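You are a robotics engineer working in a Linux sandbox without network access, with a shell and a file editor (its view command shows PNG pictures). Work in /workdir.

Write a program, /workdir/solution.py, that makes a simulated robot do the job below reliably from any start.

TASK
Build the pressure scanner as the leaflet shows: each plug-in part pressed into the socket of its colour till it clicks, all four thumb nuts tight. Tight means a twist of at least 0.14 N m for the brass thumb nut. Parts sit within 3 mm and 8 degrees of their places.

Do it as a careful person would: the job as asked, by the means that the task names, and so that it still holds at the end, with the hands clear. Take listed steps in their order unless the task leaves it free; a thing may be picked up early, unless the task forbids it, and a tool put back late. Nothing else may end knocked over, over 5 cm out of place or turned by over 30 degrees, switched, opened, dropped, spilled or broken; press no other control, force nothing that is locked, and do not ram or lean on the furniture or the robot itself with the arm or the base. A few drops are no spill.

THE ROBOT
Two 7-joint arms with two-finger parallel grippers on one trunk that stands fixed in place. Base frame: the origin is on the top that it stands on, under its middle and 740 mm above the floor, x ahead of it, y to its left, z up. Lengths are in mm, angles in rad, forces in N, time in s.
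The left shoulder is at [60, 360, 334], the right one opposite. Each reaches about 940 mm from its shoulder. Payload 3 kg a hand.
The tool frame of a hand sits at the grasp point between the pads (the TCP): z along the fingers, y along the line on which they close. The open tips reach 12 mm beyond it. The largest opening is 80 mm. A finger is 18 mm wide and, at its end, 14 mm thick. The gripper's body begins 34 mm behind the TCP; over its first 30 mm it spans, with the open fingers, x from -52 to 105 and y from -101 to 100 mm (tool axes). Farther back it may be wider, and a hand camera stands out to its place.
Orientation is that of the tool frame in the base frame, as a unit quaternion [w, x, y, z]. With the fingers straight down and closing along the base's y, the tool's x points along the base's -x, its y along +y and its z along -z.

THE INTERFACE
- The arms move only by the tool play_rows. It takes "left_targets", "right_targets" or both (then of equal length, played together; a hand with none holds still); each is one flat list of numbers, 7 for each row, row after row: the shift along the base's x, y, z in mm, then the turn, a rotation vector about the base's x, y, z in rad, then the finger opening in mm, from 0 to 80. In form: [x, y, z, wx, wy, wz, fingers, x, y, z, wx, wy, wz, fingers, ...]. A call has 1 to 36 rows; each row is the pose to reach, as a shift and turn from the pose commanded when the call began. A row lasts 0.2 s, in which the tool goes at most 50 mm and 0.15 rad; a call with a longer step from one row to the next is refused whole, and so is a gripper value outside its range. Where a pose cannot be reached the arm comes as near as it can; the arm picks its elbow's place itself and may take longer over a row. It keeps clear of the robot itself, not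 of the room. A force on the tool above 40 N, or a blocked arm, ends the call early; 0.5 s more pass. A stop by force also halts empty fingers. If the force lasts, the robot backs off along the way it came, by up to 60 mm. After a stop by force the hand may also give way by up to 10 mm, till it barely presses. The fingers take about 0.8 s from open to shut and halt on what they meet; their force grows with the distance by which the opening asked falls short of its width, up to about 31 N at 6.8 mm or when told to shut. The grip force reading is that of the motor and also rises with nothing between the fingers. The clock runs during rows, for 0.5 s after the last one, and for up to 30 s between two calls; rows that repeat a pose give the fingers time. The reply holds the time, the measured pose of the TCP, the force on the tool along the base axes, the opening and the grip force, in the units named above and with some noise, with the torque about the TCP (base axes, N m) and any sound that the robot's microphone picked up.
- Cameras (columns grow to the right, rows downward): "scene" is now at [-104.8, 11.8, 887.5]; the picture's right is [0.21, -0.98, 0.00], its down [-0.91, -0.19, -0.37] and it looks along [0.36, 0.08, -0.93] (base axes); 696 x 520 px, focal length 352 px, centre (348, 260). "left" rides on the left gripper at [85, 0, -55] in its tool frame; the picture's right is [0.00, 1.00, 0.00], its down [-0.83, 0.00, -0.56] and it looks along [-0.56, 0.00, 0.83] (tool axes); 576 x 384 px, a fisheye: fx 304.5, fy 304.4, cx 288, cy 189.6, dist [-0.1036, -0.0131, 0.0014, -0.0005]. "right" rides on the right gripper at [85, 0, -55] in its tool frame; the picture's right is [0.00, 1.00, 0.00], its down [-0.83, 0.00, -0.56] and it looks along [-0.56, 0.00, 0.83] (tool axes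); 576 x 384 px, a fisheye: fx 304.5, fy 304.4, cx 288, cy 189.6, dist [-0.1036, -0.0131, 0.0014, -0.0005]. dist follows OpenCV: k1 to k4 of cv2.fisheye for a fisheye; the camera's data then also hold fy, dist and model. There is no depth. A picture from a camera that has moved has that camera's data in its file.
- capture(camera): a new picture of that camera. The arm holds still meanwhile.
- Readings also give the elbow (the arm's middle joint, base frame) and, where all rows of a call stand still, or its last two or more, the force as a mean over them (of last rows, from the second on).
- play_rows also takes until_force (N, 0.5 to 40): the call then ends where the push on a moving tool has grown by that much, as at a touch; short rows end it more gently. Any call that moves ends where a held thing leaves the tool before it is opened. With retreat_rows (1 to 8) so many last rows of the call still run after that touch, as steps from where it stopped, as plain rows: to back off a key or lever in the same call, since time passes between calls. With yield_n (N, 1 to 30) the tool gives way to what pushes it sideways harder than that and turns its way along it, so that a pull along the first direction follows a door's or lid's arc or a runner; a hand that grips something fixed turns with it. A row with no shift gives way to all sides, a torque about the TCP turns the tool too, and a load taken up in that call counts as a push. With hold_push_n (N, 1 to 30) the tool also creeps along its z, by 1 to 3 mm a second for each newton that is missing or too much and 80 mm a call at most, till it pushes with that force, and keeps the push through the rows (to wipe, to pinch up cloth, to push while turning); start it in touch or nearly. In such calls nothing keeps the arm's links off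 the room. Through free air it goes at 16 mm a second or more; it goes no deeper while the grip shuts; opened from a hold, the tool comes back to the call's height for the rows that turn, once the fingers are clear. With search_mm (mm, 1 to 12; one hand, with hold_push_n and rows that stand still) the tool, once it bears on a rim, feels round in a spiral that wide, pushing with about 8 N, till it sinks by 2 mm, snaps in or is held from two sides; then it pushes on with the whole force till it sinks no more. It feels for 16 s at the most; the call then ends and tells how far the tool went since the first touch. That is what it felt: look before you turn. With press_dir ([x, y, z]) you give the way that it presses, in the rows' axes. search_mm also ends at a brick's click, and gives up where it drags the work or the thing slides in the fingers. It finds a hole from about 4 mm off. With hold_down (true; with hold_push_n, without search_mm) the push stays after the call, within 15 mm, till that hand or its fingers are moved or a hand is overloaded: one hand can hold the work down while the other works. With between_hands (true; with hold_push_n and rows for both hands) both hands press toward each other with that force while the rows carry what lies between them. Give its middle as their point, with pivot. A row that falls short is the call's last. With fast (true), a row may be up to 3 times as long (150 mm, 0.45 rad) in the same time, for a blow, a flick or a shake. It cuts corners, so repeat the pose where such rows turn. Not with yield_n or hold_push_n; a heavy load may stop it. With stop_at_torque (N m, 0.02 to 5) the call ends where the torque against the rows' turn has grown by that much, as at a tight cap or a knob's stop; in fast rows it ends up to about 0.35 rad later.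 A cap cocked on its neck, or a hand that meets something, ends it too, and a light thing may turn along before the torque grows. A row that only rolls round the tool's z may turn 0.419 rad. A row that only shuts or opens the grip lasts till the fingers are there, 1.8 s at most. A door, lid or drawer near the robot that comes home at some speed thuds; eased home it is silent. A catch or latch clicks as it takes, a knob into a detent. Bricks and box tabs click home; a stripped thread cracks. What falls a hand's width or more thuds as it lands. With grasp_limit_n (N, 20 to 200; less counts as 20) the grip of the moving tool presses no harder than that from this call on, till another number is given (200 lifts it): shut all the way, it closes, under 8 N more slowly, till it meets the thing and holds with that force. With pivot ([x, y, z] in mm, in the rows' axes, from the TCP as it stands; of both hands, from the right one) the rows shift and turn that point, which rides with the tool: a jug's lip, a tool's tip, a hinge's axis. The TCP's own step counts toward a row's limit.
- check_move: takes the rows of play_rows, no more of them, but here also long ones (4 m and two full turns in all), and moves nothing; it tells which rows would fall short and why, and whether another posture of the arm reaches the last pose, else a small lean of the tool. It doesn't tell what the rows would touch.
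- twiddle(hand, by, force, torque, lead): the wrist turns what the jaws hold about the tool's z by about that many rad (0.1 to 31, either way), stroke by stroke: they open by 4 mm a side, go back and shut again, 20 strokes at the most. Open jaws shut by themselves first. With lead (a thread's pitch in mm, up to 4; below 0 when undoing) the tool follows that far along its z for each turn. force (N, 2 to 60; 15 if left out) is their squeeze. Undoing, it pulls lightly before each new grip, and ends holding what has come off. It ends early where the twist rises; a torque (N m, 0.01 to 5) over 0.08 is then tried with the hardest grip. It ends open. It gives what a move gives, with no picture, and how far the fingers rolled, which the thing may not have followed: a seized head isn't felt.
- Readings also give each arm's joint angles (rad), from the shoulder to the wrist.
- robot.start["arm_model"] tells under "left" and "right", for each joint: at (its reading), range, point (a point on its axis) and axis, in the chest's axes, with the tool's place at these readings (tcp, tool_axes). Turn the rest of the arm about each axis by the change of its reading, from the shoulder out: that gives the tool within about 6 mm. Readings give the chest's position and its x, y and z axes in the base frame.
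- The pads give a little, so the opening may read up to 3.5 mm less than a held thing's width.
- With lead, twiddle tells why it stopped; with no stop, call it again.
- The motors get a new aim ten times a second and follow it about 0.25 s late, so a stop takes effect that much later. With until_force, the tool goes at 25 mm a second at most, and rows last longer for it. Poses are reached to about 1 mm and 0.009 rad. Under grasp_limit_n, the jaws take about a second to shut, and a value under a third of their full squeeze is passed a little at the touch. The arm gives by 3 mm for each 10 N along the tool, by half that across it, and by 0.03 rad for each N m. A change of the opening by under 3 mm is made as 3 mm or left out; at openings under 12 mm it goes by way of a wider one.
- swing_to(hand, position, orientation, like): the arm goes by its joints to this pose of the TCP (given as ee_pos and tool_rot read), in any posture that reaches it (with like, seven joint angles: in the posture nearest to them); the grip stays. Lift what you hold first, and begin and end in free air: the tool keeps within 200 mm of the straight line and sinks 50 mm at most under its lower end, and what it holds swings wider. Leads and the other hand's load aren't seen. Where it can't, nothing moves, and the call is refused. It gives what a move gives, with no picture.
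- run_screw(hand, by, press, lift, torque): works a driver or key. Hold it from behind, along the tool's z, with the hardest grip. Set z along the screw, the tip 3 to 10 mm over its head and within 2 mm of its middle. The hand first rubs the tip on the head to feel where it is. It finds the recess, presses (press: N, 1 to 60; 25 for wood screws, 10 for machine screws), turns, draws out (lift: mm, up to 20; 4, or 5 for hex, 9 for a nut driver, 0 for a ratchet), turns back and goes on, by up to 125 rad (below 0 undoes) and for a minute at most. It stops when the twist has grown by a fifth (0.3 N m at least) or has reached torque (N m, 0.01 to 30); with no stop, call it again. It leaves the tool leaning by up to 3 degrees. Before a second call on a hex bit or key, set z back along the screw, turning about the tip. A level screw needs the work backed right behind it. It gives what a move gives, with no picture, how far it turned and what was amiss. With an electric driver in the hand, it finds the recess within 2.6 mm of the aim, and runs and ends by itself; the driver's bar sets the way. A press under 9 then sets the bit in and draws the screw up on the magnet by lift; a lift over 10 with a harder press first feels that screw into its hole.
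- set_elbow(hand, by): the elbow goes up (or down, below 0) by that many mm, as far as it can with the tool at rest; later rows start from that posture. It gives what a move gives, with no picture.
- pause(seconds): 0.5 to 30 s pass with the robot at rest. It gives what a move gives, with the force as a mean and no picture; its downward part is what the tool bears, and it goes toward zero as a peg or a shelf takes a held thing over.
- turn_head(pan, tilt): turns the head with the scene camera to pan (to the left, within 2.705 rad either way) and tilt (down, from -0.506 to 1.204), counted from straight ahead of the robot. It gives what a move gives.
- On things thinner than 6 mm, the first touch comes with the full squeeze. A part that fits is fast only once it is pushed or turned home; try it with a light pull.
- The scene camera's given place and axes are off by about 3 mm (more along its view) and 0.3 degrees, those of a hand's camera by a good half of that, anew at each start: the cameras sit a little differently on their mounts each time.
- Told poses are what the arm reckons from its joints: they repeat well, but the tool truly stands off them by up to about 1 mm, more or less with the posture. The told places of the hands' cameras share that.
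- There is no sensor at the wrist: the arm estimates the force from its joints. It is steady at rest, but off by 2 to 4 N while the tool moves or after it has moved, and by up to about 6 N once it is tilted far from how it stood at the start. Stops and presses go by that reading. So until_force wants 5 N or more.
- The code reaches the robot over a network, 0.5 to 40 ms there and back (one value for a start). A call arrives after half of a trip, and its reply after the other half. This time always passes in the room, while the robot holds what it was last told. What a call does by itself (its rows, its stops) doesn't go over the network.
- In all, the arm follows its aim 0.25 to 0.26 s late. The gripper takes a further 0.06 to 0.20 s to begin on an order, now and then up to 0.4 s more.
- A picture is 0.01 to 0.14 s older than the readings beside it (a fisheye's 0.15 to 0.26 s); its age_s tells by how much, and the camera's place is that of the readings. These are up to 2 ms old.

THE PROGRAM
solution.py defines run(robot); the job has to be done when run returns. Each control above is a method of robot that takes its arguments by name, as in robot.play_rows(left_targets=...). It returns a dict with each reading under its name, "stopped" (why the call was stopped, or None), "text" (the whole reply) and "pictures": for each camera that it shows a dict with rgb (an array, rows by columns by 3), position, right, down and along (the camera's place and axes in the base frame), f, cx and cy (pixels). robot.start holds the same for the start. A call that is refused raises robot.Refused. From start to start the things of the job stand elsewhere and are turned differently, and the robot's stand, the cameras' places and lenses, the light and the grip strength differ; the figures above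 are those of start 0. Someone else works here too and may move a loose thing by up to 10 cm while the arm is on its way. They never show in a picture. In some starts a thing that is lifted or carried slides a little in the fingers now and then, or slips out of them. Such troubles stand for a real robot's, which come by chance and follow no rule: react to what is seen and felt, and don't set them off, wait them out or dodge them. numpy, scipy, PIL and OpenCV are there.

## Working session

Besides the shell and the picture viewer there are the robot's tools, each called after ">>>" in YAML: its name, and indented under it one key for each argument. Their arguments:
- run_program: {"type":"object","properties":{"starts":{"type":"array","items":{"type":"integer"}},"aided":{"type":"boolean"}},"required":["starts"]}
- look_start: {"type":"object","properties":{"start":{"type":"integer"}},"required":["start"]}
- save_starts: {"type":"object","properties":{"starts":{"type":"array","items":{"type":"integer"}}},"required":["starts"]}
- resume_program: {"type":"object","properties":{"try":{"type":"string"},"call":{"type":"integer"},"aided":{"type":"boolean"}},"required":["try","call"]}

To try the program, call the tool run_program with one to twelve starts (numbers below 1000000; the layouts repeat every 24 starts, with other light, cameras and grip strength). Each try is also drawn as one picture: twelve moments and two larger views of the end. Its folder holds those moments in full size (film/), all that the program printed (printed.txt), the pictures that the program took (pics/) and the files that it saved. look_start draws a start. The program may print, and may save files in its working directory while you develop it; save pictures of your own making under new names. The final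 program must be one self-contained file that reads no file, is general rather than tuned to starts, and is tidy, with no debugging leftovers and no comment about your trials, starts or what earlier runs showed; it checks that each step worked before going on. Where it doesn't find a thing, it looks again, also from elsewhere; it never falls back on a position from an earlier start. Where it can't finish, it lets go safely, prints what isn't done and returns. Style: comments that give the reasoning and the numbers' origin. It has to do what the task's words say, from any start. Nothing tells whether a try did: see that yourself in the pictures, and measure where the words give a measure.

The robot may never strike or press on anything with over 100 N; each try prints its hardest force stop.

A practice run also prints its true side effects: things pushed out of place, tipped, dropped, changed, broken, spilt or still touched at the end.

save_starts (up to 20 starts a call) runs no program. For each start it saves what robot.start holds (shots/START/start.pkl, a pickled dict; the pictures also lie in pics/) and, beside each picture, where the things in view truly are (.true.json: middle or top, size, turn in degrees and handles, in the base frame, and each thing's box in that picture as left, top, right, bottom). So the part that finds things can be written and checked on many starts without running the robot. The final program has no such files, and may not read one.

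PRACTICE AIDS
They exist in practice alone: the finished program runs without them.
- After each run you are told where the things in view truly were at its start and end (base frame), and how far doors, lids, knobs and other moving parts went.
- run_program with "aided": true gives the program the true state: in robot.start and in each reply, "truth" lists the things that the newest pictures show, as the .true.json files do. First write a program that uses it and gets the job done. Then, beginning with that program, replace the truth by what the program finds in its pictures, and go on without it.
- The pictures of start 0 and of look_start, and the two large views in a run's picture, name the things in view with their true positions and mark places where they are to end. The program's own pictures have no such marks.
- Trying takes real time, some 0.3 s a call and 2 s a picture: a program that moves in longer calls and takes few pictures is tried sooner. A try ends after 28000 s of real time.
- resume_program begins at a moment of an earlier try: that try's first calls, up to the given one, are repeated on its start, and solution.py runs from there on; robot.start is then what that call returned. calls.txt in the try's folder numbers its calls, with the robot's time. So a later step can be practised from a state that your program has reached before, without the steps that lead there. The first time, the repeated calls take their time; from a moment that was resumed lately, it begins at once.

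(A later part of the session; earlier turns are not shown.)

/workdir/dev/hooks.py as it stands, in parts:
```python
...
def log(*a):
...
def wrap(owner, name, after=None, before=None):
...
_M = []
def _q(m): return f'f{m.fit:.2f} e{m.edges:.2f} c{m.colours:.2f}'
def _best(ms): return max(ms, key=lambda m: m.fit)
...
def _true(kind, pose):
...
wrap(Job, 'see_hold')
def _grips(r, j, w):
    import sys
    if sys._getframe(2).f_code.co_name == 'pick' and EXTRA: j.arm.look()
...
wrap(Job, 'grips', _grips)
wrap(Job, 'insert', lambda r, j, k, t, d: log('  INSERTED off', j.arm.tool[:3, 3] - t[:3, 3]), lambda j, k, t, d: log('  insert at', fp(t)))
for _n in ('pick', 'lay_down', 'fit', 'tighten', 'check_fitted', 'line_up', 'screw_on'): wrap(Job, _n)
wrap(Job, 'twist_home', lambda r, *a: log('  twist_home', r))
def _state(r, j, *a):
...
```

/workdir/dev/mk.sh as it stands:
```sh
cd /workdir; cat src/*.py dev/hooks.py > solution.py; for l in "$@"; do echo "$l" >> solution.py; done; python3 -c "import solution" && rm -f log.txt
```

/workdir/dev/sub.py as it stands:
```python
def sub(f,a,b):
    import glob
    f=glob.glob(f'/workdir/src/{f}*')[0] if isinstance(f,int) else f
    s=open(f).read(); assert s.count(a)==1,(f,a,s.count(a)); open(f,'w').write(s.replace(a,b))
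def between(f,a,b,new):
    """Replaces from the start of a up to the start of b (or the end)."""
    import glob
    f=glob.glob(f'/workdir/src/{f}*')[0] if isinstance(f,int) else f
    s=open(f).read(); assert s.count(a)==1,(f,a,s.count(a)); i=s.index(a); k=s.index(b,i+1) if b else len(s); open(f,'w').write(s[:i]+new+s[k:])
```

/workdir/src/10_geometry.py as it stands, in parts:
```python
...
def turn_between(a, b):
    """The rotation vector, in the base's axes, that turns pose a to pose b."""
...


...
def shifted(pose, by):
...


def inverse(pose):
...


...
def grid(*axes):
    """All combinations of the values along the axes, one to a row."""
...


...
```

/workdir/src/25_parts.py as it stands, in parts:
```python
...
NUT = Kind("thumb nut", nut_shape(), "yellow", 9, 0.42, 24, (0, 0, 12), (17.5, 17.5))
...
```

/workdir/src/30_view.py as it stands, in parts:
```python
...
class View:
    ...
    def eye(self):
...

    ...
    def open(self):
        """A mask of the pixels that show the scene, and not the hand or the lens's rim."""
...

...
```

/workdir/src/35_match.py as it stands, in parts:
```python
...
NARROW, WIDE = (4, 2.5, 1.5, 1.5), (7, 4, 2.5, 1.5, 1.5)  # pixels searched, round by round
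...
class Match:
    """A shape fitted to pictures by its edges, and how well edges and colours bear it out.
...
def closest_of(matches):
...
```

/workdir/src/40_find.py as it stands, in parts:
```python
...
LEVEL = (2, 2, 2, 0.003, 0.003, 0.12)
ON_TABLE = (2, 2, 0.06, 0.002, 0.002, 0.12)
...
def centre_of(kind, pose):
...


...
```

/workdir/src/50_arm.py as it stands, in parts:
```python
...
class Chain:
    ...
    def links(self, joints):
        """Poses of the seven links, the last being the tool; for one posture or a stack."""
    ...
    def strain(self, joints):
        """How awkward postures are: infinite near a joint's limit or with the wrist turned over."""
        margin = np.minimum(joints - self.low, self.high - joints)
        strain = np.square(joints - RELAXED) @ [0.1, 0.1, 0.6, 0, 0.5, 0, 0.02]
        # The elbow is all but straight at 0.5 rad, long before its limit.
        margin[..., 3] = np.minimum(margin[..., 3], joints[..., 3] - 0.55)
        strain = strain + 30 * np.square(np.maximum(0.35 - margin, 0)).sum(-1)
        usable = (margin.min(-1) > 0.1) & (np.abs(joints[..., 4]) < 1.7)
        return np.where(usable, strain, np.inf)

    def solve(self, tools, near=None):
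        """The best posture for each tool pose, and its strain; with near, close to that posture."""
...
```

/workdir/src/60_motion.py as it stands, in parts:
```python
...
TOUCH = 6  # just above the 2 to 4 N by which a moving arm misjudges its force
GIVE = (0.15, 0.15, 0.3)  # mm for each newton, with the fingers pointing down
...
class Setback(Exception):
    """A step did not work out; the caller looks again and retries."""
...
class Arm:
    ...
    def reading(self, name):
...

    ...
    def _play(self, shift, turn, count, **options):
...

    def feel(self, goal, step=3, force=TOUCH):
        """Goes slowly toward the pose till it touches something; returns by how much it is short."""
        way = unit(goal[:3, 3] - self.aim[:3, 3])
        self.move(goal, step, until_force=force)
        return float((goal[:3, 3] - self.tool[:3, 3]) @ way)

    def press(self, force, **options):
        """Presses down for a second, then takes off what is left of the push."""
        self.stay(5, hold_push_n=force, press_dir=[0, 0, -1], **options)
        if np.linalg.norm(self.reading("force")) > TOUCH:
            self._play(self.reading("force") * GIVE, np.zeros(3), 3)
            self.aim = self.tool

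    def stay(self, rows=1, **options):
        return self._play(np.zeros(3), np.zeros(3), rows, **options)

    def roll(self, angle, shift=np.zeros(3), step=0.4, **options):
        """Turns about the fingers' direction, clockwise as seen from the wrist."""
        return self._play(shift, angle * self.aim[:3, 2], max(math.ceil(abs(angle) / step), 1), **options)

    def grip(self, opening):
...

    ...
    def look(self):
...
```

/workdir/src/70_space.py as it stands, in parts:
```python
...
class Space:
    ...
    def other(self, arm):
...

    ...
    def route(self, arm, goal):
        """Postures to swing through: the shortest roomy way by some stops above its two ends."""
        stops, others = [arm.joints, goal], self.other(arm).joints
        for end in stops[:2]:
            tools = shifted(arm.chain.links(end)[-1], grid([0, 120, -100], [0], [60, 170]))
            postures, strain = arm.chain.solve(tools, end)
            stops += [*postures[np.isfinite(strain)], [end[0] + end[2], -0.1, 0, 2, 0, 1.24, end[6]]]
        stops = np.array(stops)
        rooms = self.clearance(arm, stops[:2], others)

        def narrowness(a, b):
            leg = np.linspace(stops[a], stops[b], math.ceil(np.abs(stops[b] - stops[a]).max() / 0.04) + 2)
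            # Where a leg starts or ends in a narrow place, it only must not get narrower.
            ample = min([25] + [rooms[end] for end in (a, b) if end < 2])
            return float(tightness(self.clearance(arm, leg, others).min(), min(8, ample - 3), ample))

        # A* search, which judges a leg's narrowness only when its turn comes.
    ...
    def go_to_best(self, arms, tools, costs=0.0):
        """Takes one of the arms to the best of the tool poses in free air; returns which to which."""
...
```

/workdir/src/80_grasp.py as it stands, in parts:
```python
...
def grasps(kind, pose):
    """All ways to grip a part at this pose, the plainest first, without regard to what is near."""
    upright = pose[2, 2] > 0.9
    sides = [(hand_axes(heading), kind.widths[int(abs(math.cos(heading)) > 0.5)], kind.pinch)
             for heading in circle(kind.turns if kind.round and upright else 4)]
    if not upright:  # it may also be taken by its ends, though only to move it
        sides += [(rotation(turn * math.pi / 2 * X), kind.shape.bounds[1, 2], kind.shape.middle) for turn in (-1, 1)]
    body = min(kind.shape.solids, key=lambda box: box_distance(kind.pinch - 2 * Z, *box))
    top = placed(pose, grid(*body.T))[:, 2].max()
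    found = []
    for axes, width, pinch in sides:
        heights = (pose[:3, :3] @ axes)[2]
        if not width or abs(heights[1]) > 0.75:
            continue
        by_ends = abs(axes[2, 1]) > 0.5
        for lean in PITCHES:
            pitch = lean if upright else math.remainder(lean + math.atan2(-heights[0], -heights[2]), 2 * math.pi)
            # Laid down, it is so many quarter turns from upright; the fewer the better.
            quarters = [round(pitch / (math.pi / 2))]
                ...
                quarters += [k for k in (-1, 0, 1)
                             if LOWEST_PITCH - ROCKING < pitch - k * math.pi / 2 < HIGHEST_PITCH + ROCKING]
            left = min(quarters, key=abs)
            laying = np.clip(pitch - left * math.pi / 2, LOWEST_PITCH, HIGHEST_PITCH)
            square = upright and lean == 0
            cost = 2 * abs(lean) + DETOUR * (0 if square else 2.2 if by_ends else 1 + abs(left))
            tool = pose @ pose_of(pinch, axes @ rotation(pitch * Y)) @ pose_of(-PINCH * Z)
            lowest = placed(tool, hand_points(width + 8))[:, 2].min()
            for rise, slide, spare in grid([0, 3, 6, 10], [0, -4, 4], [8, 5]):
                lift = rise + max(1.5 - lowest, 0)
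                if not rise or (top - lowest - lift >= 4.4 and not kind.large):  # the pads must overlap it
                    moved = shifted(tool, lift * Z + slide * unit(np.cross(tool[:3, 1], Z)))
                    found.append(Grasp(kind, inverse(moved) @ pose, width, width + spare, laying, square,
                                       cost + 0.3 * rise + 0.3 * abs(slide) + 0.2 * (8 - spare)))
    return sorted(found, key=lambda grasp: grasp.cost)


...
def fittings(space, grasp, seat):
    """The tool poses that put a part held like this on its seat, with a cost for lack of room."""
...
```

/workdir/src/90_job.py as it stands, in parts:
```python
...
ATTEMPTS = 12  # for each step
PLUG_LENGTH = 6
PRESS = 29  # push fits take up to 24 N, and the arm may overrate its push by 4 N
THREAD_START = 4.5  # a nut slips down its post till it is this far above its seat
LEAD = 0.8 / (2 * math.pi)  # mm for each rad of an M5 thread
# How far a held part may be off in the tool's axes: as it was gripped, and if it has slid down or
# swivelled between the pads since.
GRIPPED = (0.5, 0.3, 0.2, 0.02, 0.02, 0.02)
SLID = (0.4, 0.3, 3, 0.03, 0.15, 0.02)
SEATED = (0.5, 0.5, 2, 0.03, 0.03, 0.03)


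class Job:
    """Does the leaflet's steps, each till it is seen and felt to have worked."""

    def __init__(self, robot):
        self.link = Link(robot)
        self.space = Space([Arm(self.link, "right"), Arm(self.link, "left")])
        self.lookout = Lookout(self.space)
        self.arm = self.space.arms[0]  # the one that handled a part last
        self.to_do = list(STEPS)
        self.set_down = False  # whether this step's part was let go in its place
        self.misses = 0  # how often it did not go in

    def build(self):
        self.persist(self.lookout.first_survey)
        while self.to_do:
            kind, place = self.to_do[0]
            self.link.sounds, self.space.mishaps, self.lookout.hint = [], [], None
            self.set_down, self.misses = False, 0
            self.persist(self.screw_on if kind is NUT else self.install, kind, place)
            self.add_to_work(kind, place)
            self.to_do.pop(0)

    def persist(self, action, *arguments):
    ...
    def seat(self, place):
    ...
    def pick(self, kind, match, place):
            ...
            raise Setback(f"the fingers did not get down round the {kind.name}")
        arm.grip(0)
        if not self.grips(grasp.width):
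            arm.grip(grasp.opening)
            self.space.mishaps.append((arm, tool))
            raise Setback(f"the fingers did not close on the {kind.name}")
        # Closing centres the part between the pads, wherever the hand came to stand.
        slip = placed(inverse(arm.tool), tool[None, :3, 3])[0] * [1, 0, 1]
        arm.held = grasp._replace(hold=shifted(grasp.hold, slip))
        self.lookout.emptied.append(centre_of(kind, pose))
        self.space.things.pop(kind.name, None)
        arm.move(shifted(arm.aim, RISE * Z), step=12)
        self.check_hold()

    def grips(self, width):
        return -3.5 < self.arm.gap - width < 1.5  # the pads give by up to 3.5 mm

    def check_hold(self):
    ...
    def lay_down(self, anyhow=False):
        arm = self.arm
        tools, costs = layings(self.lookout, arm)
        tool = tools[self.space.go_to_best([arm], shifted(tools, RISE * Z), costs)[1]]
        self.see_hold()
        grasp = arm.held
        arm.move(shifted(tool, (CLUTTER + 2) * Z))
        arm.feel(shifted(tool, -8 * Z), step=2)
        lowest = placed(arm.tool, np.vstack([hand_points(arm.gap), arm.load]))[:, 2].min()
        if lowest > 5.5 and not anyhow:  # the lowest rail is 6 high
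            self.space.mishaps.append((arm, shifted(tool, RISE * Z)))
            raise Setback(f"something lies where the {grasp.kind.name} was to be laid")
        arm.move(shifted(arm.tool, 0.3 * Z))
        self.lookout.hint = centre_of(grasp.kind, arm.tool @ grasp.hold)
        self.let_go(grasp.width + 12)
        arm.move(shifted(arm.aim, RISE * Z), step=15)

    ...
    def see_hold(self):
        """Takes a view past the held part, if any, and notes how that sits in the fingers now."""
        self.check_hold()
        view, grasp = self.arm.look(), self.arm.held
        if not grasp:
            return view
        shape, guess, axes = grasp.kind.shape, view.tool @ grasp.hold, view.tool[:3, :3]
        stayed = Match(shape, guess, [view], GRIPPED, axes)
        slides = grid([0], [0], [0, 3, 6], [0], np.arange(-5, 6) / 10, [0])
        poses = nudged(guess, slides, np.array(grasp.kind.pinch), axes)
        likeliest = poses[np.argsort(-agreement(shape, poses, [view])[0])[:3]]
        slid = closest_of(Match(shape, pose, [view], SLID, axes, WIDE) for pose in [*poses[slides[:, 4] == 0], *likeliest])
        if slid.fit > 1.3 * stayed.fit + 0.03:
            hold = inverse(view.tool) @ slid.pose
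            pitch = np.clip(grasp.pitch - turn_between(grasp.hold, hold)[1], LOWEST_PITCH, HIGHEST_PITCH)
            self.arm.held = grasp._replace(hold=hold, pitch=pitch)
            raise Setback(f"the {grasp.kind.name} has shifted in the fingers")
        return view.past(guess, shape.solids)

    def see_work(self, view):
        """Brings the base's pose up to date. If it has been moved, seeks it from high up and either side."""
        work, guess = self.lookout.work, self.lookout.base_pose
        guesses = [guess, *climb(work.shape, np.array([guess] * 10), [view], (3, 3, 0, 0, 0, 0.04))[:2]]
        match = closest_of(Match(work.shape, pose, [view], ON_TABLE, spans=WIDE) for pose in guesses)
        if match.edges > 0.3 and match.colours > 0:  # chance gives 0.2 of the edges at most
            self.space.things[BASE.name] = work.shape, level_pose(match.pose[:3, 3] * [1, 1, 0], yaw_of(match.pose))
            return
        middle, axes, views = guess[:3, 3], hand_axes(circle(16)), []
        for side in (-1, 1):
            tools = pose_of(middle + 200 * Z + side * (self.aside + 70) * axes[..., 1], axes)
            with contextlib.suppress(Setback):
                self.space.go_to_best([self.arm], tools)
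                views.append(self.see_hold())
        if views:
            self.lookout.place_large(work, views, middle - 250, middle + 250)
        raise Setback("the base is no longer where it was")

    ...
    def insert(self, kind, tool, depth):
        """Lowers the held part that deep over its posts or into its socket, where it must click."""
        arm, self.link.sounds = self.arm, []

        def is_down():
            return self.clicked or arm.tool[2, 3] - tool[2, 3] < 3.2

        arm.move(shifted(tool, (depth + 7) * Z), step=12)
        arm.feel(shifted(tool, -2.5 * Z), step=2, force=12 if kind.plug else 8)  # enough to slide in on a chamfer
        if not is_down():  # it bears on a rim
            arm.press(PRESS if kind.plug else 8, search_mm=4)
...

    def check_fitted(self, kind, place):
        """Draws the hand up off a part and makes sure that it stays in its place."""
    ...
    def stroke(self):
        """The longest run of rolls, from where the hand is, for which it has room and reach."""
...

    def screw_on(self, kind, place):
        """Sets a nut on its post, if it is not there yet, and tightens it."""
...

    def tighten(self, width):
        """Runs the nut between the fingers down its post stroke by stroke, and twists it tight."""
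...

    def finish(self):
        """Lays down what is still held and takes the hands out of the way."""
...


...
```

View /tmp/a.png

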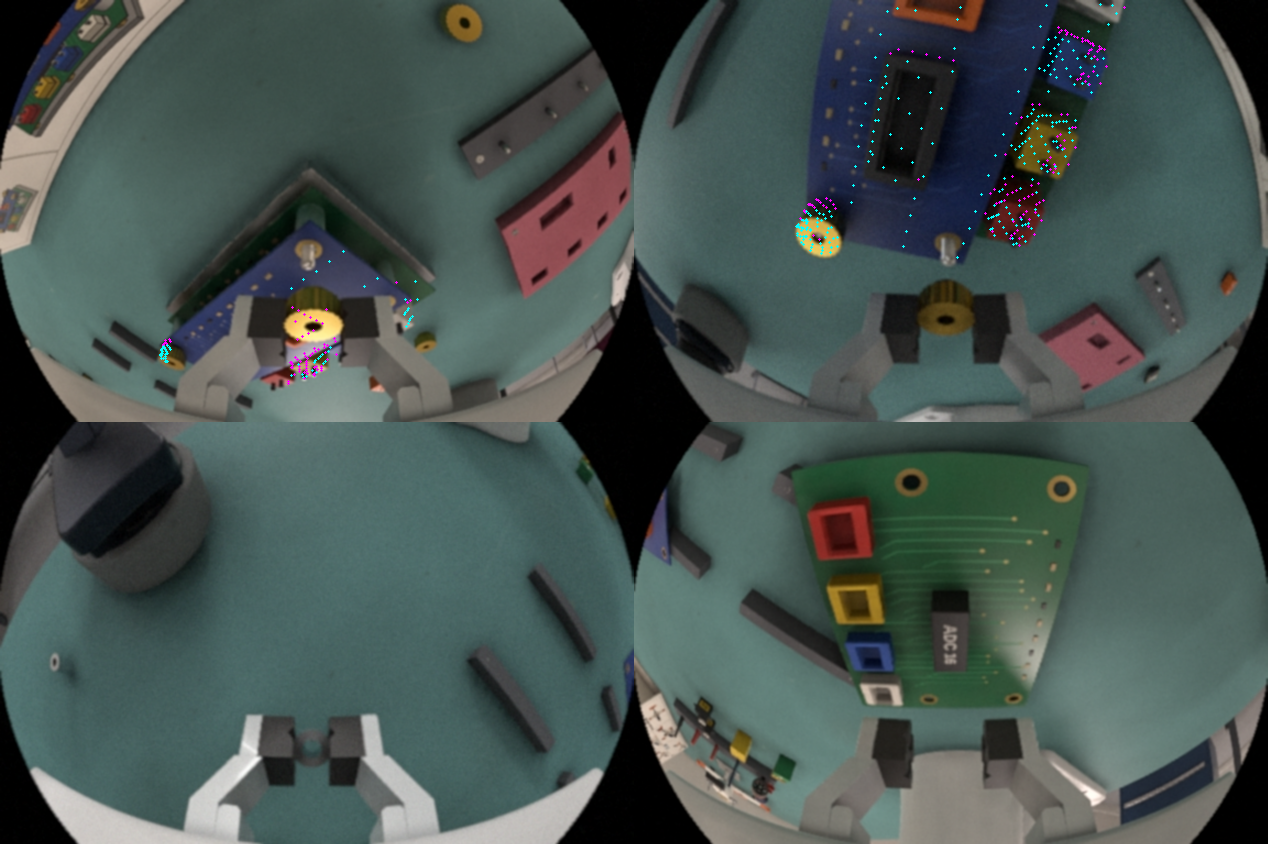

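```bash
cd /workdir && cat > /tmp/e.py <<'E'
exec(open('/workdir/dev/sub.py').read())
sub(80,"""            for rise, slide, spare in grid([0, 3, 6, 10], [0, -4, 4], [8, 5]):""","""            for rise, slide, spare in grid([0, 3, 6, 10], [0, -4, 4], spares):""")
sub(80,"""    found = []
""","""    spares = [5] if kind.large else [8, 5]  # a finger just fits between a board's chip and its sockets
    found = []
""")
sub(50,"margin.min(-1) > 0.1)","margin.min(-1) > 0.15)")
between(70,"        stops, others = [arm.joints, goal]","        stops = np.array(stops)",'''        stops, others = [arm.joints, goal], self.other(arm).joints
        for end in stops[:2]:
            tools = shifted(arm.chain.links(end)[-1], grid([0, 120, -100], [0], [60, 170]))
            postures, strain = arm.chain.solve(tools, end)
            stops += [*postures[np.isfinite(strain)], [end[0] + end[2], -0.1, 0, 2, 0, 1.24, end[6]]]
        stops += [[heading, -0.1, 0, 2, 0, 1.24, goal[6]] for heading in (0, 0.8)]  # drawn in, and high up
''')
sub(70,"by some stops above its two ends.","by some stops up in the air.")
# pressing by slow rows
between(60,"    def press(","    def stay(",'''    def search(self, force):
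        """Feels round for a hole while pressing down, then takes off what is left of the push."""
        self.stay(5, hold_push_n=force, press_dir=[0, 0, -1], search_mm=4)
        if np.linalg.norm(self.reading("force")) > TOUCH:
            self._play(self.reading("force") * GIVE, np.zeros(3), 3)
            self.aim = self.tool

''')
sub(60,"def feel(self, goal, step=3, force=TOUCH):","def feel(self, goal, step=1.5, force=TOUCH):")
between(90,"PLUG_LENGTH = 6","class Job",'''PLUG_LENGTH = 6
PRESS = 28  # push fits take up to 24 N, and the arm may overrate its push by 4 N
THREAD_START = 4.5  # a nut slips down its post till it is this far above its seat
THREAD_TURN = THREAD_START / 0.8 * 2 * math.pi  # an M5 thread has a pitch of 0.8
TWIST = 0.22  # N m: well above the task's 0.14, and below the 0.3 at which the fingers slip
# How far a part may be off: as it is gripped, and as it is seated, in the base's axes;
# while it is held, and if it has slid down or swivelled between the pads, in the tool's.
GRIPPED = (2, 2, 0.1, 0.02, 0.02, 0.02)
SEATED = (0.5, 0.5, 2, 0.03, 0.03, 0.03)
HELD = (0.5, 0.3, 0.2, 0.02, 0.02, 0.02)
SLID = (0.4, 0.3, 3, 0.03, 0.15, 0.02)


''')
sub(90,"""            self.set_down, self.misses = False, 0
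            self.persist(self.screw_on if kind is NUT else self.install, kind, place)
""","""            self.set_down, self.misses, self.wound = False, 0, 0
            if kind is NUT:
                self.persist(self.install, kind, np.add(place, THREAD_START * Z))
                self.persist(self.tighten, place)
            else:
                self.persist(self.install, kind, place)
""")
sub(90,"self.link.sounds, self.space.mishaps, self.lookout.hint = [], [], None","self.space.mishaps, self.lookout.hint = [], None")
sub(90,"""did not go in
""","""did not go in
        self.wound = 0  # how far it has been turned, if it is a nut
""")
between(90,"        arm.held = grasp._replace(hold=shifted(grasp.hold, slip))","        self.lookout.emptied",'''        arm.held = grasp._replace(hold=shifted(grasp.hold, slip))
        self.see_grip()
''')
sub(90,"    def grips(self, width):",'''    def see_grip(self):
        """Notes how far off the pads' middle a part was gripped, before it is lifted and can slide."""
        view, grasp = self.arm.look(), self.arm.held
        guesses = view.tool @ shifted(grasp.hold, np.outer([-2, 0, 2], X))
        match = closest_of(Match(grasp.kind.shape, guess, [view], GRIPPED, spans=WIDE) for guess in guesses)
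        off = centre_of(grasp.kind, inverse(view.tool) @ match.pose) - centre_of(grasp.kind, grasp.hold)
        if match.edges > 0.3 and np.linalg.norm(off) < 3.5:
            self.arm.held = grasp._replace(hold=shifted(grasp.hold, off))

    def grips(self, width):''')
sub(90,"[view], ON_TABLE, spans=WIDE) for pose in guesses)","[view], LEVEL, spans=WIDE) for pose in guesses)")
sub(90,"match.edges > 0.3 and match.colours > 0:  # chance gives 0.2 of the edges at most","match.edges > 0.3 and match.fit > 0.18:  # chance gives a quarter of the edges at most")
sub(90,"slid.fit > 1.3 * stayed.fit + 0.03:","slid.fit > max(1.3 * stayed.fit, 0.25):")
sub(90,"arm.feel(shifted(tool, -8 * Z), step=2)","arm.feel(shifted(tool, -8 * Z))")
between(90,"        arm.feel(shifted(tool, -2.5 * Z), step=2","        self.check_hold()\n        if not (self.clicked",'''        arm.feel(shifted(tool, -2.5 * Z), step=1, force=12 if kind.plug else 8)  # enough to slide in on a chamfer
        if not is_down():  # it bears on a rim
            arm.search(12 if kind.plug else 8)
        if kind.plug and is_down() and not self.clicked:
            arm.feel(shifted(arm.aim, -(PRESS * GIVE[2] + 5) * Z), step=1, force=PRESS)
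''')
between(90,"    def screw_on(","    def finish(",'''    def tighten(self, place):
        """Runs a nut down its post, stroke by stroke, till it withstands the TWIST."""
        grasp = grasps(NUT, np.eye(4))[0]
        tools, costs = fittings(self.space, grasp, self.seat(place))
        self.arm, index = self.space.go_to_best(self.space.arms, shifted(tools, 45 * Z), costs)
        self.arm.grip(grasp.opening)
        self.see_work(self.arm.look())
        if self.arm.feel(fittings(self.space, grasp, self.seat(place))[0][index], step=3) > 2:
            raise Setback("the fingers did not get down round the thumb nut")
        limit = self.wound + 1.5 * THREAD_TURN
        while self.wound < 0.85 * THREAD_TURN or not self.is_tight(grasp):
            start, end = self.stroke()
            if self.wound > limit or end - start < 0.7:
                self.space.mishaps.append((self.arm, shifted(tools[index], 45 * Z)))
                raise Setback("the thumb nut did not get tight")
            self.arm.roll(start)
            self.twist(grasp, end - start, stop_at_torque=0.6)  # more than that, and the hand has met something
            self.wound += end - start
        self.check_fitted(NUT, place)

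    def twist(self, grasp, angle, **options):
        """Grips the nut, turns it and lets go; returns how far the hand turned if the torque stopped it."""
        arm = self.arm
        arm.grip(0)
        before, gripped = arm.tool, self.grips(grasp.width)
        stopped = gripped and arm.roll(angle, **options)
        angle = np.linalg.norm(turn_between(before, arm.tool))
        arm.grip(grasp.opening)
        if not gripped:
            raise Setback("the fingers did not close on the thumb nut")
        return angle if "torque" in str(stopped) else np.inf

    def is_tight(self, grasp):
        """The arm's torque estimate wanders, and stops one twist in five at once even on a loose nut.

        So a nut counts as tight only when five slow twists in a row are stopped at once.
        """
        start, end = self.stroke()
        self.arm.roll(max(min(end - 1.2, 0), start))
        return all(self.twist(grasp, 0.4, step=0.05, stop_at_torque=TWIST) < 0.25 for _ in range(5))

''')
sub(60,"def roll(self, angle, shift=np.zeros(3), step=0.4, **options):","def roll(self, angle, step=0.4, **options):")
sub(60,"return self._play(shift, angle *","return self._play(np.zeros(3), angle *")
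h='/workdir/dev/hooks.py'
between(h,"def _grips(","wrap(Job, 'insert'","")
sub(h,", 'screw_on')",")")
sub(h,"wrap(Job, 'twist_home', lambda r, *a: log('  twist_home', r))","""def _nut(j):
    t = _true(NUT, shifted(j.arm.tool, -6 * Z)); return t and (t['centre'], t['yaw'])
wrap(Job, 'twist', lambda r, j, g, a, **k: _S.setdefault('tw', []).append(f'S{a:.1f}' + '!' * int(r < 9) if a > .45 else '-' if r > 9 else f'{r:.2f}'))
wrap(Job, 'tighten', lambda r, j, p: log('  TIGHT', *_S.pop('tw'), _true(NUT, j.seat(p))['centre'][2]))
wrap(Job, 'see_grip', lambda r, j: log('  grip', j.arm.gap, j.arm.reading('finger_force'), _q(_best(_M[-3:])), (j.arm.held.hold - _S['h'])[:3, 3]), lambda j: _S.update(h=j.arm.held.hold))""")
E
python3 /tmp/e.py && sh dev/mk.sh "ATTEMPTS=6"
```

```text
(no output)
```

>>> run_program:
  starts: [2,6,7,8,11,14,18,20,22,23]
  aided: true

```text
start 2: the simulator could not run this start; take another

start 6: the program ran to its end; ended at 1703 s after 909 calls; force stops 0; side effects: none; picture: runs/031_start6/film.png
truly, at the start (base frame, mm): scanner base middle [370.0, 48.0, 28.0], turned -94.0 degrees; sensor board middle [242.0, 228.0, 22.0], turned -97.0 degrees; logger board middle [370.0, 269.0, 20.0], turned -96.0 degrees; steel spacer middle [283.0, 60.0, 10.0], turned -56.0 degrees; steel spacer middle [368.0, -225.0, 6.0], turned -84.0 degrees; steel spacer middle [147.0, -242.0, 10.0], turned -159.0 degrees; steel spacer middle [207.0, -65.0, 10.0], turned 79.0 degrees; red pressure sensor middle [176.0, 54.0, 12.0], turned 84.0 degrees; yellow pressure sensor middle [63.0, -113.0, 12.0], turned 31.0 degrees; blue pressure sensor middle [288.0, -80.0, 12.0], turned 47.0 degrees; white pressure sensor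 middle [100.0, 73.0, 12.0], turned -99.0 degrees; controller module middle [510.0, -324.0, 8.0], turned 22.0 degrees; terminal block middle [436.0, -268.0, 10.0], turned 30.0 degrees; brass thumb nut middle [201.0, 18.0, 6.0], turned 8.0 degrees; brass thumb nut middle [273.0, -31.0, 6.0], turned -25.0 degrees; brass thumb nut middle [175.0, 188.0, 6.0], turned 84.0 degrees
truly, at the end (base frame, mm): scanner base middle [384.0, 104.0, 28.0], turned -29.0 degrees; sensor board middle [383.0, 104.0, 28.0], turned -29.0 degrees; logger board middle [391.0, 117.0, 49.0], turned -29.0 degrees; steel spacer middle [434.0, 67.0, 33.0], turned -174.0 degrees; red pressure sensor middle [325.0, 99.0, 37.0], turned 152.0 degrees; yellow pressure sensor middle [353.0, 83.0, 37.0], turned -30.0 degrees; blue pressure sensor middle [381.0, 68.0, 37.0], turned 151.0 degrees; white pressure sensor middle [409.0, 52.0, 37.0], turned -29.0 degrees; controller module middle [377.0, 125.0, 58.0], turned 152.0 degrees; terminal block middle [412.0, 106.0, 60.0], turned -30.0 degrees; brass thumb nut middle [434.0, 67.0, 51.0], turned -11.0 degrees; brass thumb nut middle [457.0, 109.0, 51.0], turned -11.0 degrees; brass thumb nut middle [349.0, 169.0, 51.0], turned 47.0 degrees; brass thumb nut middle [326.0, 127.0, 51.0], turned 84.0 degrees
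Trying again: the spacer is no longer where it was.
Trying again: the thumb nut did not get tight.
Trying again: the fingers did not close on the thumb nut.
Trying again: the base is no longer where it was.
The pressure scanner is built.

start 7: the program did not end by itself; ended at 68 s after 40 calls; force stops 0; side effects: none; picture: runs/031_start7/film.png
truly, at the start (base frame, mm): scanner base middle [265.0, 48.0, 28.0], turned 100.0 degrees; sensor board middle [203.0, 215.0, 21.0], turned 17.0 degrees; logger board middle [385.0, 260.0, 20.0], turned -79.0 degrees; steel spacer middle [168.0, -169.0, 10.0], turned -109.0 degrees; steel spacer middle [352.0, -217.0, 16.0], turned -99.0 degrees; steel spacer middle [118.0, -147.0, 10.0], turned 15.0 degrees; steel spacer middle [203.0, -75.0, 10.0], turned 122.0 degrees; red pressure sensor middle [417.0, -331.0, 12.0], turned 80.0 degrees; yellow pressure sensor middle [308.0, -312.0, 12.0], turned 105.0 degrees; blue pressure sensor middle [112.0, -75.0, 12.0], turned -43.0 degrees; white pressure sensor middle [154.0, -210.0, 12.0], turned 103.0 degrees; controller module middle [406.0, -121.0, 8.0], turned 17.0 degrees; terminal block middle [94.0, -34.0, 10.0], turned 44.0 degrees; brass thumb nut middle [437.0, 51.0, 6.0], turned 121.0 degrees; brass thumb nut middle [404.0, -24.0, 6.0], turned 72.0 degrees; brass thumb nut middle [122.0, 83.0, 6.0], turned -44.0 degrees
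truly, at the end (base frame, mm): scanner base middle [265.0, 48.0, 28.0], turned 100.0 degrees; sensor board middle [142.0, 192.0, 15.0], turned 5.0 degrees; logger board middle [385.0, 260.0, 20.0], turned -79.0 degrees; steel spacer middle [168.0, -169.0, 10.0], turned -109.0 degrees; steel spacer middle [118.0, -147.0, 10.0], turned 15.0 degrees; steel spacer middle [203.0, -75.0, 10.0], turned 122.0 degrees; yellow pressure sensor middle [308.0, -312.0, 12.0], turned 105.0 degrees; blue pressure sensor middle [112.0, -75.0, 12.0], turned -43.0 degrees; white pressure sensor middle [154.0, -210.0, 12.0], turned 103.0 degrees; terminal block middle [94.0, -34.0, 10.0], turned 44.0 degrees; brass thumb nut middle [122.0, 83.0, 6.0], turned -44.0 degrees; receiver middle [215.0, 530.0, 15.0], turned -90.0 degrees; tail servo middle [345.0, 525.0, 15.0], turned 0.0 degrees; flight battery middle [280.0, 555.0, 15.0], turned -90.0 degrees; nose weight middle [215.0, 585.0, 11.0], turned -90.0 degrees; tail fin middle [285.0, 663.0, 40.0], turned -90.0 degrees
Trying again: the sensor board is no longer where it was.
Trying again: the arm was stopped on its way.

start 8: the program ran to its end; ended at 3548 s after 1891 calls; force stops 0; side effects: none; picture: runs/031_start8/film.png
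truly, at the start (base frame, mm): scanner base middle [330.0, -21.0, 28.0], turned -84.0 degrees; sensor board middle [218.0, 219.0, 16.0], turned -165.0 degrees; logger board middle [364.0, 151.0, 20.0], turned -93.0 degrees; steel spacer middle [424.0, 53.0, 10.0], turned 136.0 degrees; steel spacer middle [326.0, -382.0, 6.0], turned 125.0 degrees; steel spacer middle [352.0, -246.0, 16.0], turned 71.0 degrees; steel spacer middle [394.0, -296.0, 10.0], turned -124.0 degrees; red pressure sensor middle [223.0, -126.0, 12.0], turned -96.0 degrees; yellow pressure sensor middle [251.0, -471.0, 12.0], turned 20.0 degrees; blue pressure sensor middle [103.0, 4.0, 12.0], turned 75.0 degrees; white pressure sensor middle [172.0, -195.0, 12.0], turned -38.0 degrees; controller module middle [441.0, -11.0, 8.0], turned 80.0 degrees; terminal block middle [380.0, -187.0, 10.0], turned -148.0 degrees; brass thumb nut middle [300.0, -173.0, 6.0], turned -69.0 degrees; brass thumb nut middle [159.0, -14.0, 6.0], turned 120.0 degrees; brass thumb nut middle [399.0, -247.0, 6.0], turned 109.0 degrees
truly, at the end (base frame, mm): scanner base middle [326.0, -10.0, 28.0], turned -88.0 degrees; sensor board middle [326.0, -9.0, 28.0], turned -88.0 degrees; logger board middle [342.0, -10.0, 49.0], turned -89.0 degrees; steel spacer middle [320.0, -72.0, 33.0], turned -141.0 degrees; steel spacer middle [368.0, -70.0, 33.0], turned -168.0 degrees; red pressure sensor middle [293.0, 38.0, 37.0], turned -89.0 degrees; yellow pressure sensor middle [294.0, 6.0, 37.0], turned 92.0 degrees; blue pressure sensor middle [295.0, -26.0, 37.0], turned 92.0 degrees; white pressure sensor middle [296.0, -58.0, 37.0], turned -88.0 degrees; controller module middle [341.0, 6.0, 58.0], turned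 91.0 degrees; terminal block middle [342.0, -34.0, 60.0], turned -88.0 degrees; brass thumb nut middle [364.0, 53.0, 51.0], turned -153.0 degrees; brass thumb nut middle [320.0, -72.0, 51.0], turned 46.0 degrees; brass thumb nut middle [368.0, -71.0, 51.0], turned 70.0 degrees; brass thumb nut middle [316.0, 52.0, 51.0], turned -102.0 degrees
Trying again: the thumb nut did not get tight.
The pressure scanner is built.

start 11: the program ran to its end; ended at 234 s after 111 calls; force stops 0; side effects: none; picture: runs/031_start11/film.png
truly, at the start (base frame, mm): scanner base middle [279.0, 128.0, 28.0], turned 6.0 degrees; sensor board middle [125.0, 102.0, 8.0], turned 83.0 degrees; logger board middle [244.0, 280.0, 20.0], turned 17.0 degrees; steel spacer middle [341.0, -18.0, 10.0], turned -67.0 degrees; steel spacer middle [402.0, -66.0, 10.0], turned 153.0 degrees; steel spacer middle [232.0, -71.0, 10.0], turned -41.0 degrees; steel spacer middle [311.0, 20.0, 10.0], turned 102.0 degrees; blue pressure sensor middle [289.0, -305.0, 9.0], turned -178.0 degrees; white pressure sensor middle [309.0, -164.0, 9.0], turned 167.0 degrees; controller module middle [445.0, -334.0, 8.0], turned 178.0 degrees; terminal block middle [389.0, 51.0, 10.0], turned 83.0 degrees; brass thumb nut middle [403.0, 137.0, 6.0], turned -98.0 degrees; brass thumb nut middle [410.0, 327.0, 6.0], turned 50.0 degrees; brass thumb nut middle [302.0, 255.0, 6.0], turned 36.0 degrees; leaflet middle [557.0, 70.0, 133.0], turned -91.0 degrees
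truly, at the end (base frame, mm): scanner base middle [279.0, 128.0, 28.0], turned 6.0 degrees; sensor board middle [278.0, 128.0, 29.0], turned 6.0 degrees; logger board middle [244.0, 280.0, 20.0], turned 17.0 degrees; steel spacer middle [341.0, -18.0, 10.0], turned -67.0 degrees; steel spacer middle [402.0, -66.0, 10.0], turned 153.0 degrees; steel spacer middle [232.0, -71.0, 10.0], turned -41.0 degrees; steel spacer middle [311.0, 20.0, 10.0], turned 102.0 degrees; red pressure sensor middle [167.0, -38.0, 12.0], turned 71.0 degrees; yellow pressure sensor middle [147.0, -139.0, 12.0], turned -13.0 degrees; blue pressure sensor middle [289.0, -305.0, 9.0], turned -178.0 degrees; white pressure sensor middle [309.0, -164.0, 9.0], turned 167.0 degrees; controller module middle [445.0, -334.0, 8.0], turned 178.0 degrees; terminal block middle [389.0, 51.0, 10.0], turned 83.0 degrees; brass thumb nut middle [403.0, 137.0, 6.0], turned -98.0 degrees; brass thumb nut middle [410.0, 327.0, 6.0], turned 50.0 degrees; brass thumb nut middle [302.0, 255.0, 6.0], turned 36.0 degrees
Trying again: the white sensor is no longer where it was.
Stopped, as there were too many setbacks. Not done: white sensor, blue sensor, yellow sensor, red sensor, spacer, spacer, spacer, spacer, logger board, thumb nut, thumb nut, thumb nut, thumb nut, terminal block, controller.

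start 14: the program ran to its end; ended at 1521 s after 833 calls; force stops 1, the hardest at 40 N; side effects: none; picture: runs/031_start14/film.png
truly, at the start (base frame, mm): scanner base middle [350.0, 16.0, 28.0], turned -134.0 degrees; sensor board middle [151.0, 47.0, 8.0], turned 75.0 degrees; logger board middle [417.0, 272.0, 14.0], turned 88.0 degrees; steel spacer middle [261.0, -374.0, 10.0], turned -140.0 degrees; steel spacer middle [394.0, -128.0, 10.0], turned 22.0 degrees; steel spacer middle [170.0, -68.0, 10.0], turned 43.0 degrees; steel spacer middle [91.0, -140.0, 10.0], turned -54.0 degrees; red pressure sensor middle [113.0, -208.0, 12.0], turned 161.0 degrees; yellow pressure sensor middle [398.0, -185.0, 12.0], turned 101.0 degrees; blue pressure sensor middle [93.0, -76.0, 12.0], turned 28.0 degrees; white pressure sensor middle [383.0, -286.0, 12.0], turned -8.0 degrees; controller module middle [215.0, -311.0, 8.0], turned 110.0 degrees; terminal block middle [308.0, -271.0, 8.0], turned -178.0 degrees; brass thumb nut middle [136.0, -33.0, 6.0], turned 5.0 degrees; brass thumb nut middle [258.0, 151.0, 6.0], turned 84.0 degrees; brass thumb nut middle [311.0, 193.0, 6.0], turned -149.0 degrees
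truly, at the end (base frame, mm): scanner base middle [349.0, 21.0, 28.0], turned -140.0 degrees; sensor board middle [349.0, 22.0, 28.0], turned -140.0 degrees; logger board middle [359.0, 9.0, 49.0], turned -140.0 degrees; steel spacer middle [297.0, -12.0, 33.0], turned -135.0 degrees; steel spacer middle [422.0, 31.0, 33.0], turned 123.0 degrees; steel spacer middle [328.0, -49.0, 33.0], turned 74.0 degrees; steel spacer middle [391.0, 68.0, 33.0], turned 33.0 degrees; red pressure sensor middle [365.0, 78.0, 37.0], turned -140.0 degrees; yellow pressure sensor middle [341.0, 57.0, 37.0], turned 40.0 degrees; blue pressure sensor middle [317.0, 36.0, 37.0], turned 40.0 degrees; white pressure sensor middle [292.0, 16.0, 37.0], turned 41.0 degrees; controller module middle [372.0, 19.0, 58.0], turned 41.0 degrees; terminal block middle [341.0, -7.0, 60.0], turned -139.0 degrees; brass thumb nut middle [297.0, -13.0, 51.0], turned 16.0 degrees; brass thumb nut middle [328.0, -49.0, 51.0], turned 47.0 degrees; brass thumb nut middle [422.0, 31.0, 51.0], turned 43.0 degrees
Trying again: the arm was stopped on its way.
Trying again: the terminal block has shifted in the fingers.
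The pressure scanner is built.

start 18: the program ran to its end; ended at 379 s after 165 calls; force stops 0; side effects: none; picture: runs/031_start18/film.png
truly, at the start (base frame, mm): scanner base middle [315.0, 128.0, 28.0], turned -73.0 degrees; sensor board middle [167.0, 139.0, 8.0], turned -99.0 degrees; logger board middle [407.0, 353.0, 15.0], turned -89.0 degrees; steel spacer middle [321.0, 17.0, 10.0], turned -64.0 degrees; steel spacer middle [448.0, -14.0, 10.0], turned 35.0 degrees; steel spacer middle [120.0, -80.0, 10.0], turned -162.0 degrees; steel spacer middle [298.0, -207.0, 10.0], turned -17.0 degrees; red pressure sensor middle [164.0, -145.0, 12.0], turned 171.0 degrees; yellow pressure sensor middle [284.0, 11.0, 12.0], turned -54.0 degrees; blue pressure sensor middle [241.0, 12.0, 12.0], turned 11.0 degrees; white pressure sensor middle [310.0, -57.0, 9.0], turned 99.0 degrees; controller module middle [149.0, -22.0, 8.0], turned 151.0 degrees; terminal block middle [448.0, 115.0, 10.0], turned -103.0 degrees; brass thumb nut middle [263.0, 260.0, 6.0], turned 25.0 degrees; brass thumb nut middle [155.0, 244.0, 6.0], turned -5.0 degrees; brass thumb nut middle [201.0, 265.0, 6.0], turned -155.0 degrees
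truly, at the end (base frame, mm): scanner base middle [315.0, 127.0, 28.0], turned -73.0 degrees; sensor board middle [314.0, 127.0, 29.0], turned -73.0 degrees; logger board middle [407.0, 353.0, 15.0], turned -89.0 degrees; steel spacer middle [321.0, 17.0, 10.0], turned -64.0 degrees; steel spacer middle [448.0, -14.0, 10.0], turned 35.0 degrees; steel spacer middle [120.0, -80.0, 10.0], turned -162.0 degrees; steel spacer middle [298.0, -207.0, 10.0], turned -17.0 degrees; red pressure sensor middle [164.0, -145.0, 12.0], turned 171.0 degrees; yellow pressure sensor middle [425.0, 200.0, 12.0], turned -24.0 degrees; blue pressure sensor middle [288.0, 102.0, 37.0], turned 106.0 degrees; white pressure sensor middle [298.0, 72.0, 37.0], turned 108.0 degrees; controller module middle [149.0, -22.0, 8.0], turned 151.0 degrees; terminal block middle [448.0, 115.0, 10.0], turned -103.0 degrees; brass thumb nut middle [263.0, 260.0, 6.0], turned 25.0 degrees; brass thumb nut middle [155.0, 244.0, 6.0], turned -5.0 degrees; brass thumb nut middle [201.0, 265.0, 6.0], turned -155.0 degrees
Trying again: the white sensor is no longer where it was.
Trying again: there is no free way for the arm.
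Stopped, as there were too many setbacks. Not done: yellow sensor, red sensor, spacer, spacer, spacer, spacer, logger board, thumb nut, thumb nut, thumb nut, thumb nut, terminal block, controller.

start 20: the program ran to its end; ended at 375 s after 110 calls; force stops 0; side effects: none; picture: runs/031_start20/film.png
truly, at the start (base frame, mm): scanner base middle [261.0, 69.0, 28.0], turned -101.0 degrees; sensor board middle [233.0, 371.0, 17.0], turned -80.0 degrees; logger board middle [470.0, 365.0, 6.0], turned 30.0 degrees; steel spacer middle [142.0, -94.0, 10.0], turned -96.0 degrees; steel spacer middle [393.0, 30.0, 10.0], turned 57.0 degrees; steel spacer middle [95.0, 53.0, 10.0], turned -30.0 degrees; steel spacer middle [418.0, -26.0, 10.0], turned 30.0 degrees; red pressure sensor middle [467.0, -242.0, 12.0], turned -169.0 degrees; yellow pressure sensor middle [356.0, -154.0, 18.0], turned -15.0 degrees; white pressure sensor middle [367.0, -33.0, 12.0], turned -143.0 degrees; controller module middle [130.0, -239.0, 8.0], turned 112.0 degrees; terminal block middle [409.0, -135.0, 10.0], turned -62.0 degrees; brass thumb nut middle [105.0, 111.0, 6.0], turned -46.0 degrees; brass thumb nut middle [156.0, 267.0, 6.0], turned 132.0 degrees; brass thumb nut middle [371.0, 131.0, 6.0], turned -90.0 degrees; brass thumb nut middle [408.0, 165.0, 6.0], turned -84.0 degrees
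truly, at the end (base frame, mm): scanner base middle [261.0, 69.0, 28.0], turned -101.0 degrees; sensor board middle [233.0, 371.0, 17.0], turned -80.0 degrees; logger board middle [470.0, 365.0, 6.0], turned 30.0 degrees; steel spacer middle [142.0, -94.0, 10.0], turned -96.0 degrees; steel spacer middle [393.0, 30.0, 10.0], turned 57.0 degrees; steel spacer middle [95.0, 53.0, 10.0], turned -30.0 degrees; steel spacer middle [418.0, -26.0, 10.0], turned 30.0 degrees; red pressure sensor middle [467.0, -242.0, 12.0], turned -169.0 degrees; yellow pressure sensor middle [356.0, -154.0, 18.0], turned -15.0 degrees; blue pressure sensor middle [95.0, -81.0, 12.0], turned -50.0 degrees; white pressure sensor middle [367.0, -33.0, 12.0], turned -143.0 degrees; controller module middle [130.0, -239.0, 8.0], turned 112.0 degrees; terminal block middle [409.0, -135.0, 10.0], turned -62.0 degrees; brass thumb nut middle [105.0, 111.0, 6.0], turned -46.0 degrees; brass thumb nut middle [156.0, 267.0, 6.0], turned 132.0 degrees; brass thumb nut middle [371.0, 131.0, 6.0], turned -90.0 degrees
Trying again: the fingers did not get down round the sensor board.
Trying again: the sensor board is no longer where it was.
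Stopped, as there were too many setbacks. Not done: sensor board, white sensor, blue sensor, yellow sensor, red sensor, spacer, spacer, spacer, spacer, logger board, thumb nut, thumb nut, thumb nut, thumb nut, terminal block, controller.

start 22: the simulator could not run this start; take another

start 23: the program ran to its end; ended at 318 s after 127 calls; force stops 0; side effects: none; picture: runs/031_start23/film.png
truly, at the start (base frame, mm): scanner base middle [269.0, 154.0, 28.0], turned -87.0 degrees; sensor board middle [67.0, 181.0, 16.0], turned 148.0 degrees; logger board middle [301.0, 350.0, 20.0], turned -115.0 degrees; steel spacer middle [406.0, -199.0, 10.0], turned 60.0 degrees; steel spacer middle [338.0, -112.0, 10.0], turned 23.0 degrees; red pressure sensor middle [197.0, 12.0, 9.0], turned -63.0 degrees; yellow pressure sensor middle [109.0, -181.0, 12.0], turned 67.0 degrees; blue pressure sensor middle [347.0, -13.0, 12.0], turned 168.0 degrees; controller module middle [381.0, -112.0, 8.0], turned -81.0 degrees; terminal block middle [245.0, -227.0, 10.0], turned -117.0 degrees; brass thumb nut middle [360.0, 147.0, 6.0], turned -153.0 degrees; brass thumb nut middle [148.0, 38.0, 6.0], turned 115.0 degrees; brass thumb nut middle [256.0, 13.0, 6.0], turned 119.0 degrees; leaflet middle [529.0, 91.0, 133.0], turned -92.0 degrees
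truly, at the end (base frame, mm): scanner base middle [269.0, 154.0, 28.0], turned -87.0 degrees; sensor board middle [268.0, 153.0, 29.0], turned -87.0 degrees; logger board middle [301.0, 350.0, 20.0], turned -115.0 degrees; steel spacer middle [406.0, -199.0, 10.0], turned 60.0 degrees; steel spacer middle [338.0, -112.0, 10.0], turned 23.0 degrees; red pressure sensor middle [197.0, 12.0, 9.0], turned -63.0 degrees; yellow pressure sensor middle [109.0, -181.0, 12.0], turned 67.0 degrees; blue pressure sensor middle [475.0, 424.0, 12.0], turned -171.0 degrees; white pressure sensor middle [238.0, 103.0, 37.0], turned 92.0 degrees; controller module middle [381.0, -112.0, 8.0], turned -81.0 degrees; terminal block middle [245.0, -227.0, 10.0], turned -117.0 degrees; brass thumb nut middle [360.0, 147.0, 6.0], turned -153.0 degrees; brass thumb nut middle [148.0, 38.0, 6.0], turned 115.0 degrees; brass thumb nut middle [256.0, 13.0, 6.0], turned 119.0 degrees; brass thumb nut middle [63.0, 218.0, 6.0], turned -42.0 degrees
Trying again: there is no room for the hand.
Stopped, as there were too many setbacks. Not done: blue sensor, yellow sensor, red sensor, spacer, spacer, spacer, spacer, logger board, thumb nut, thumb nut, thumb nut, thumb nut, terminal block, controller.
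```

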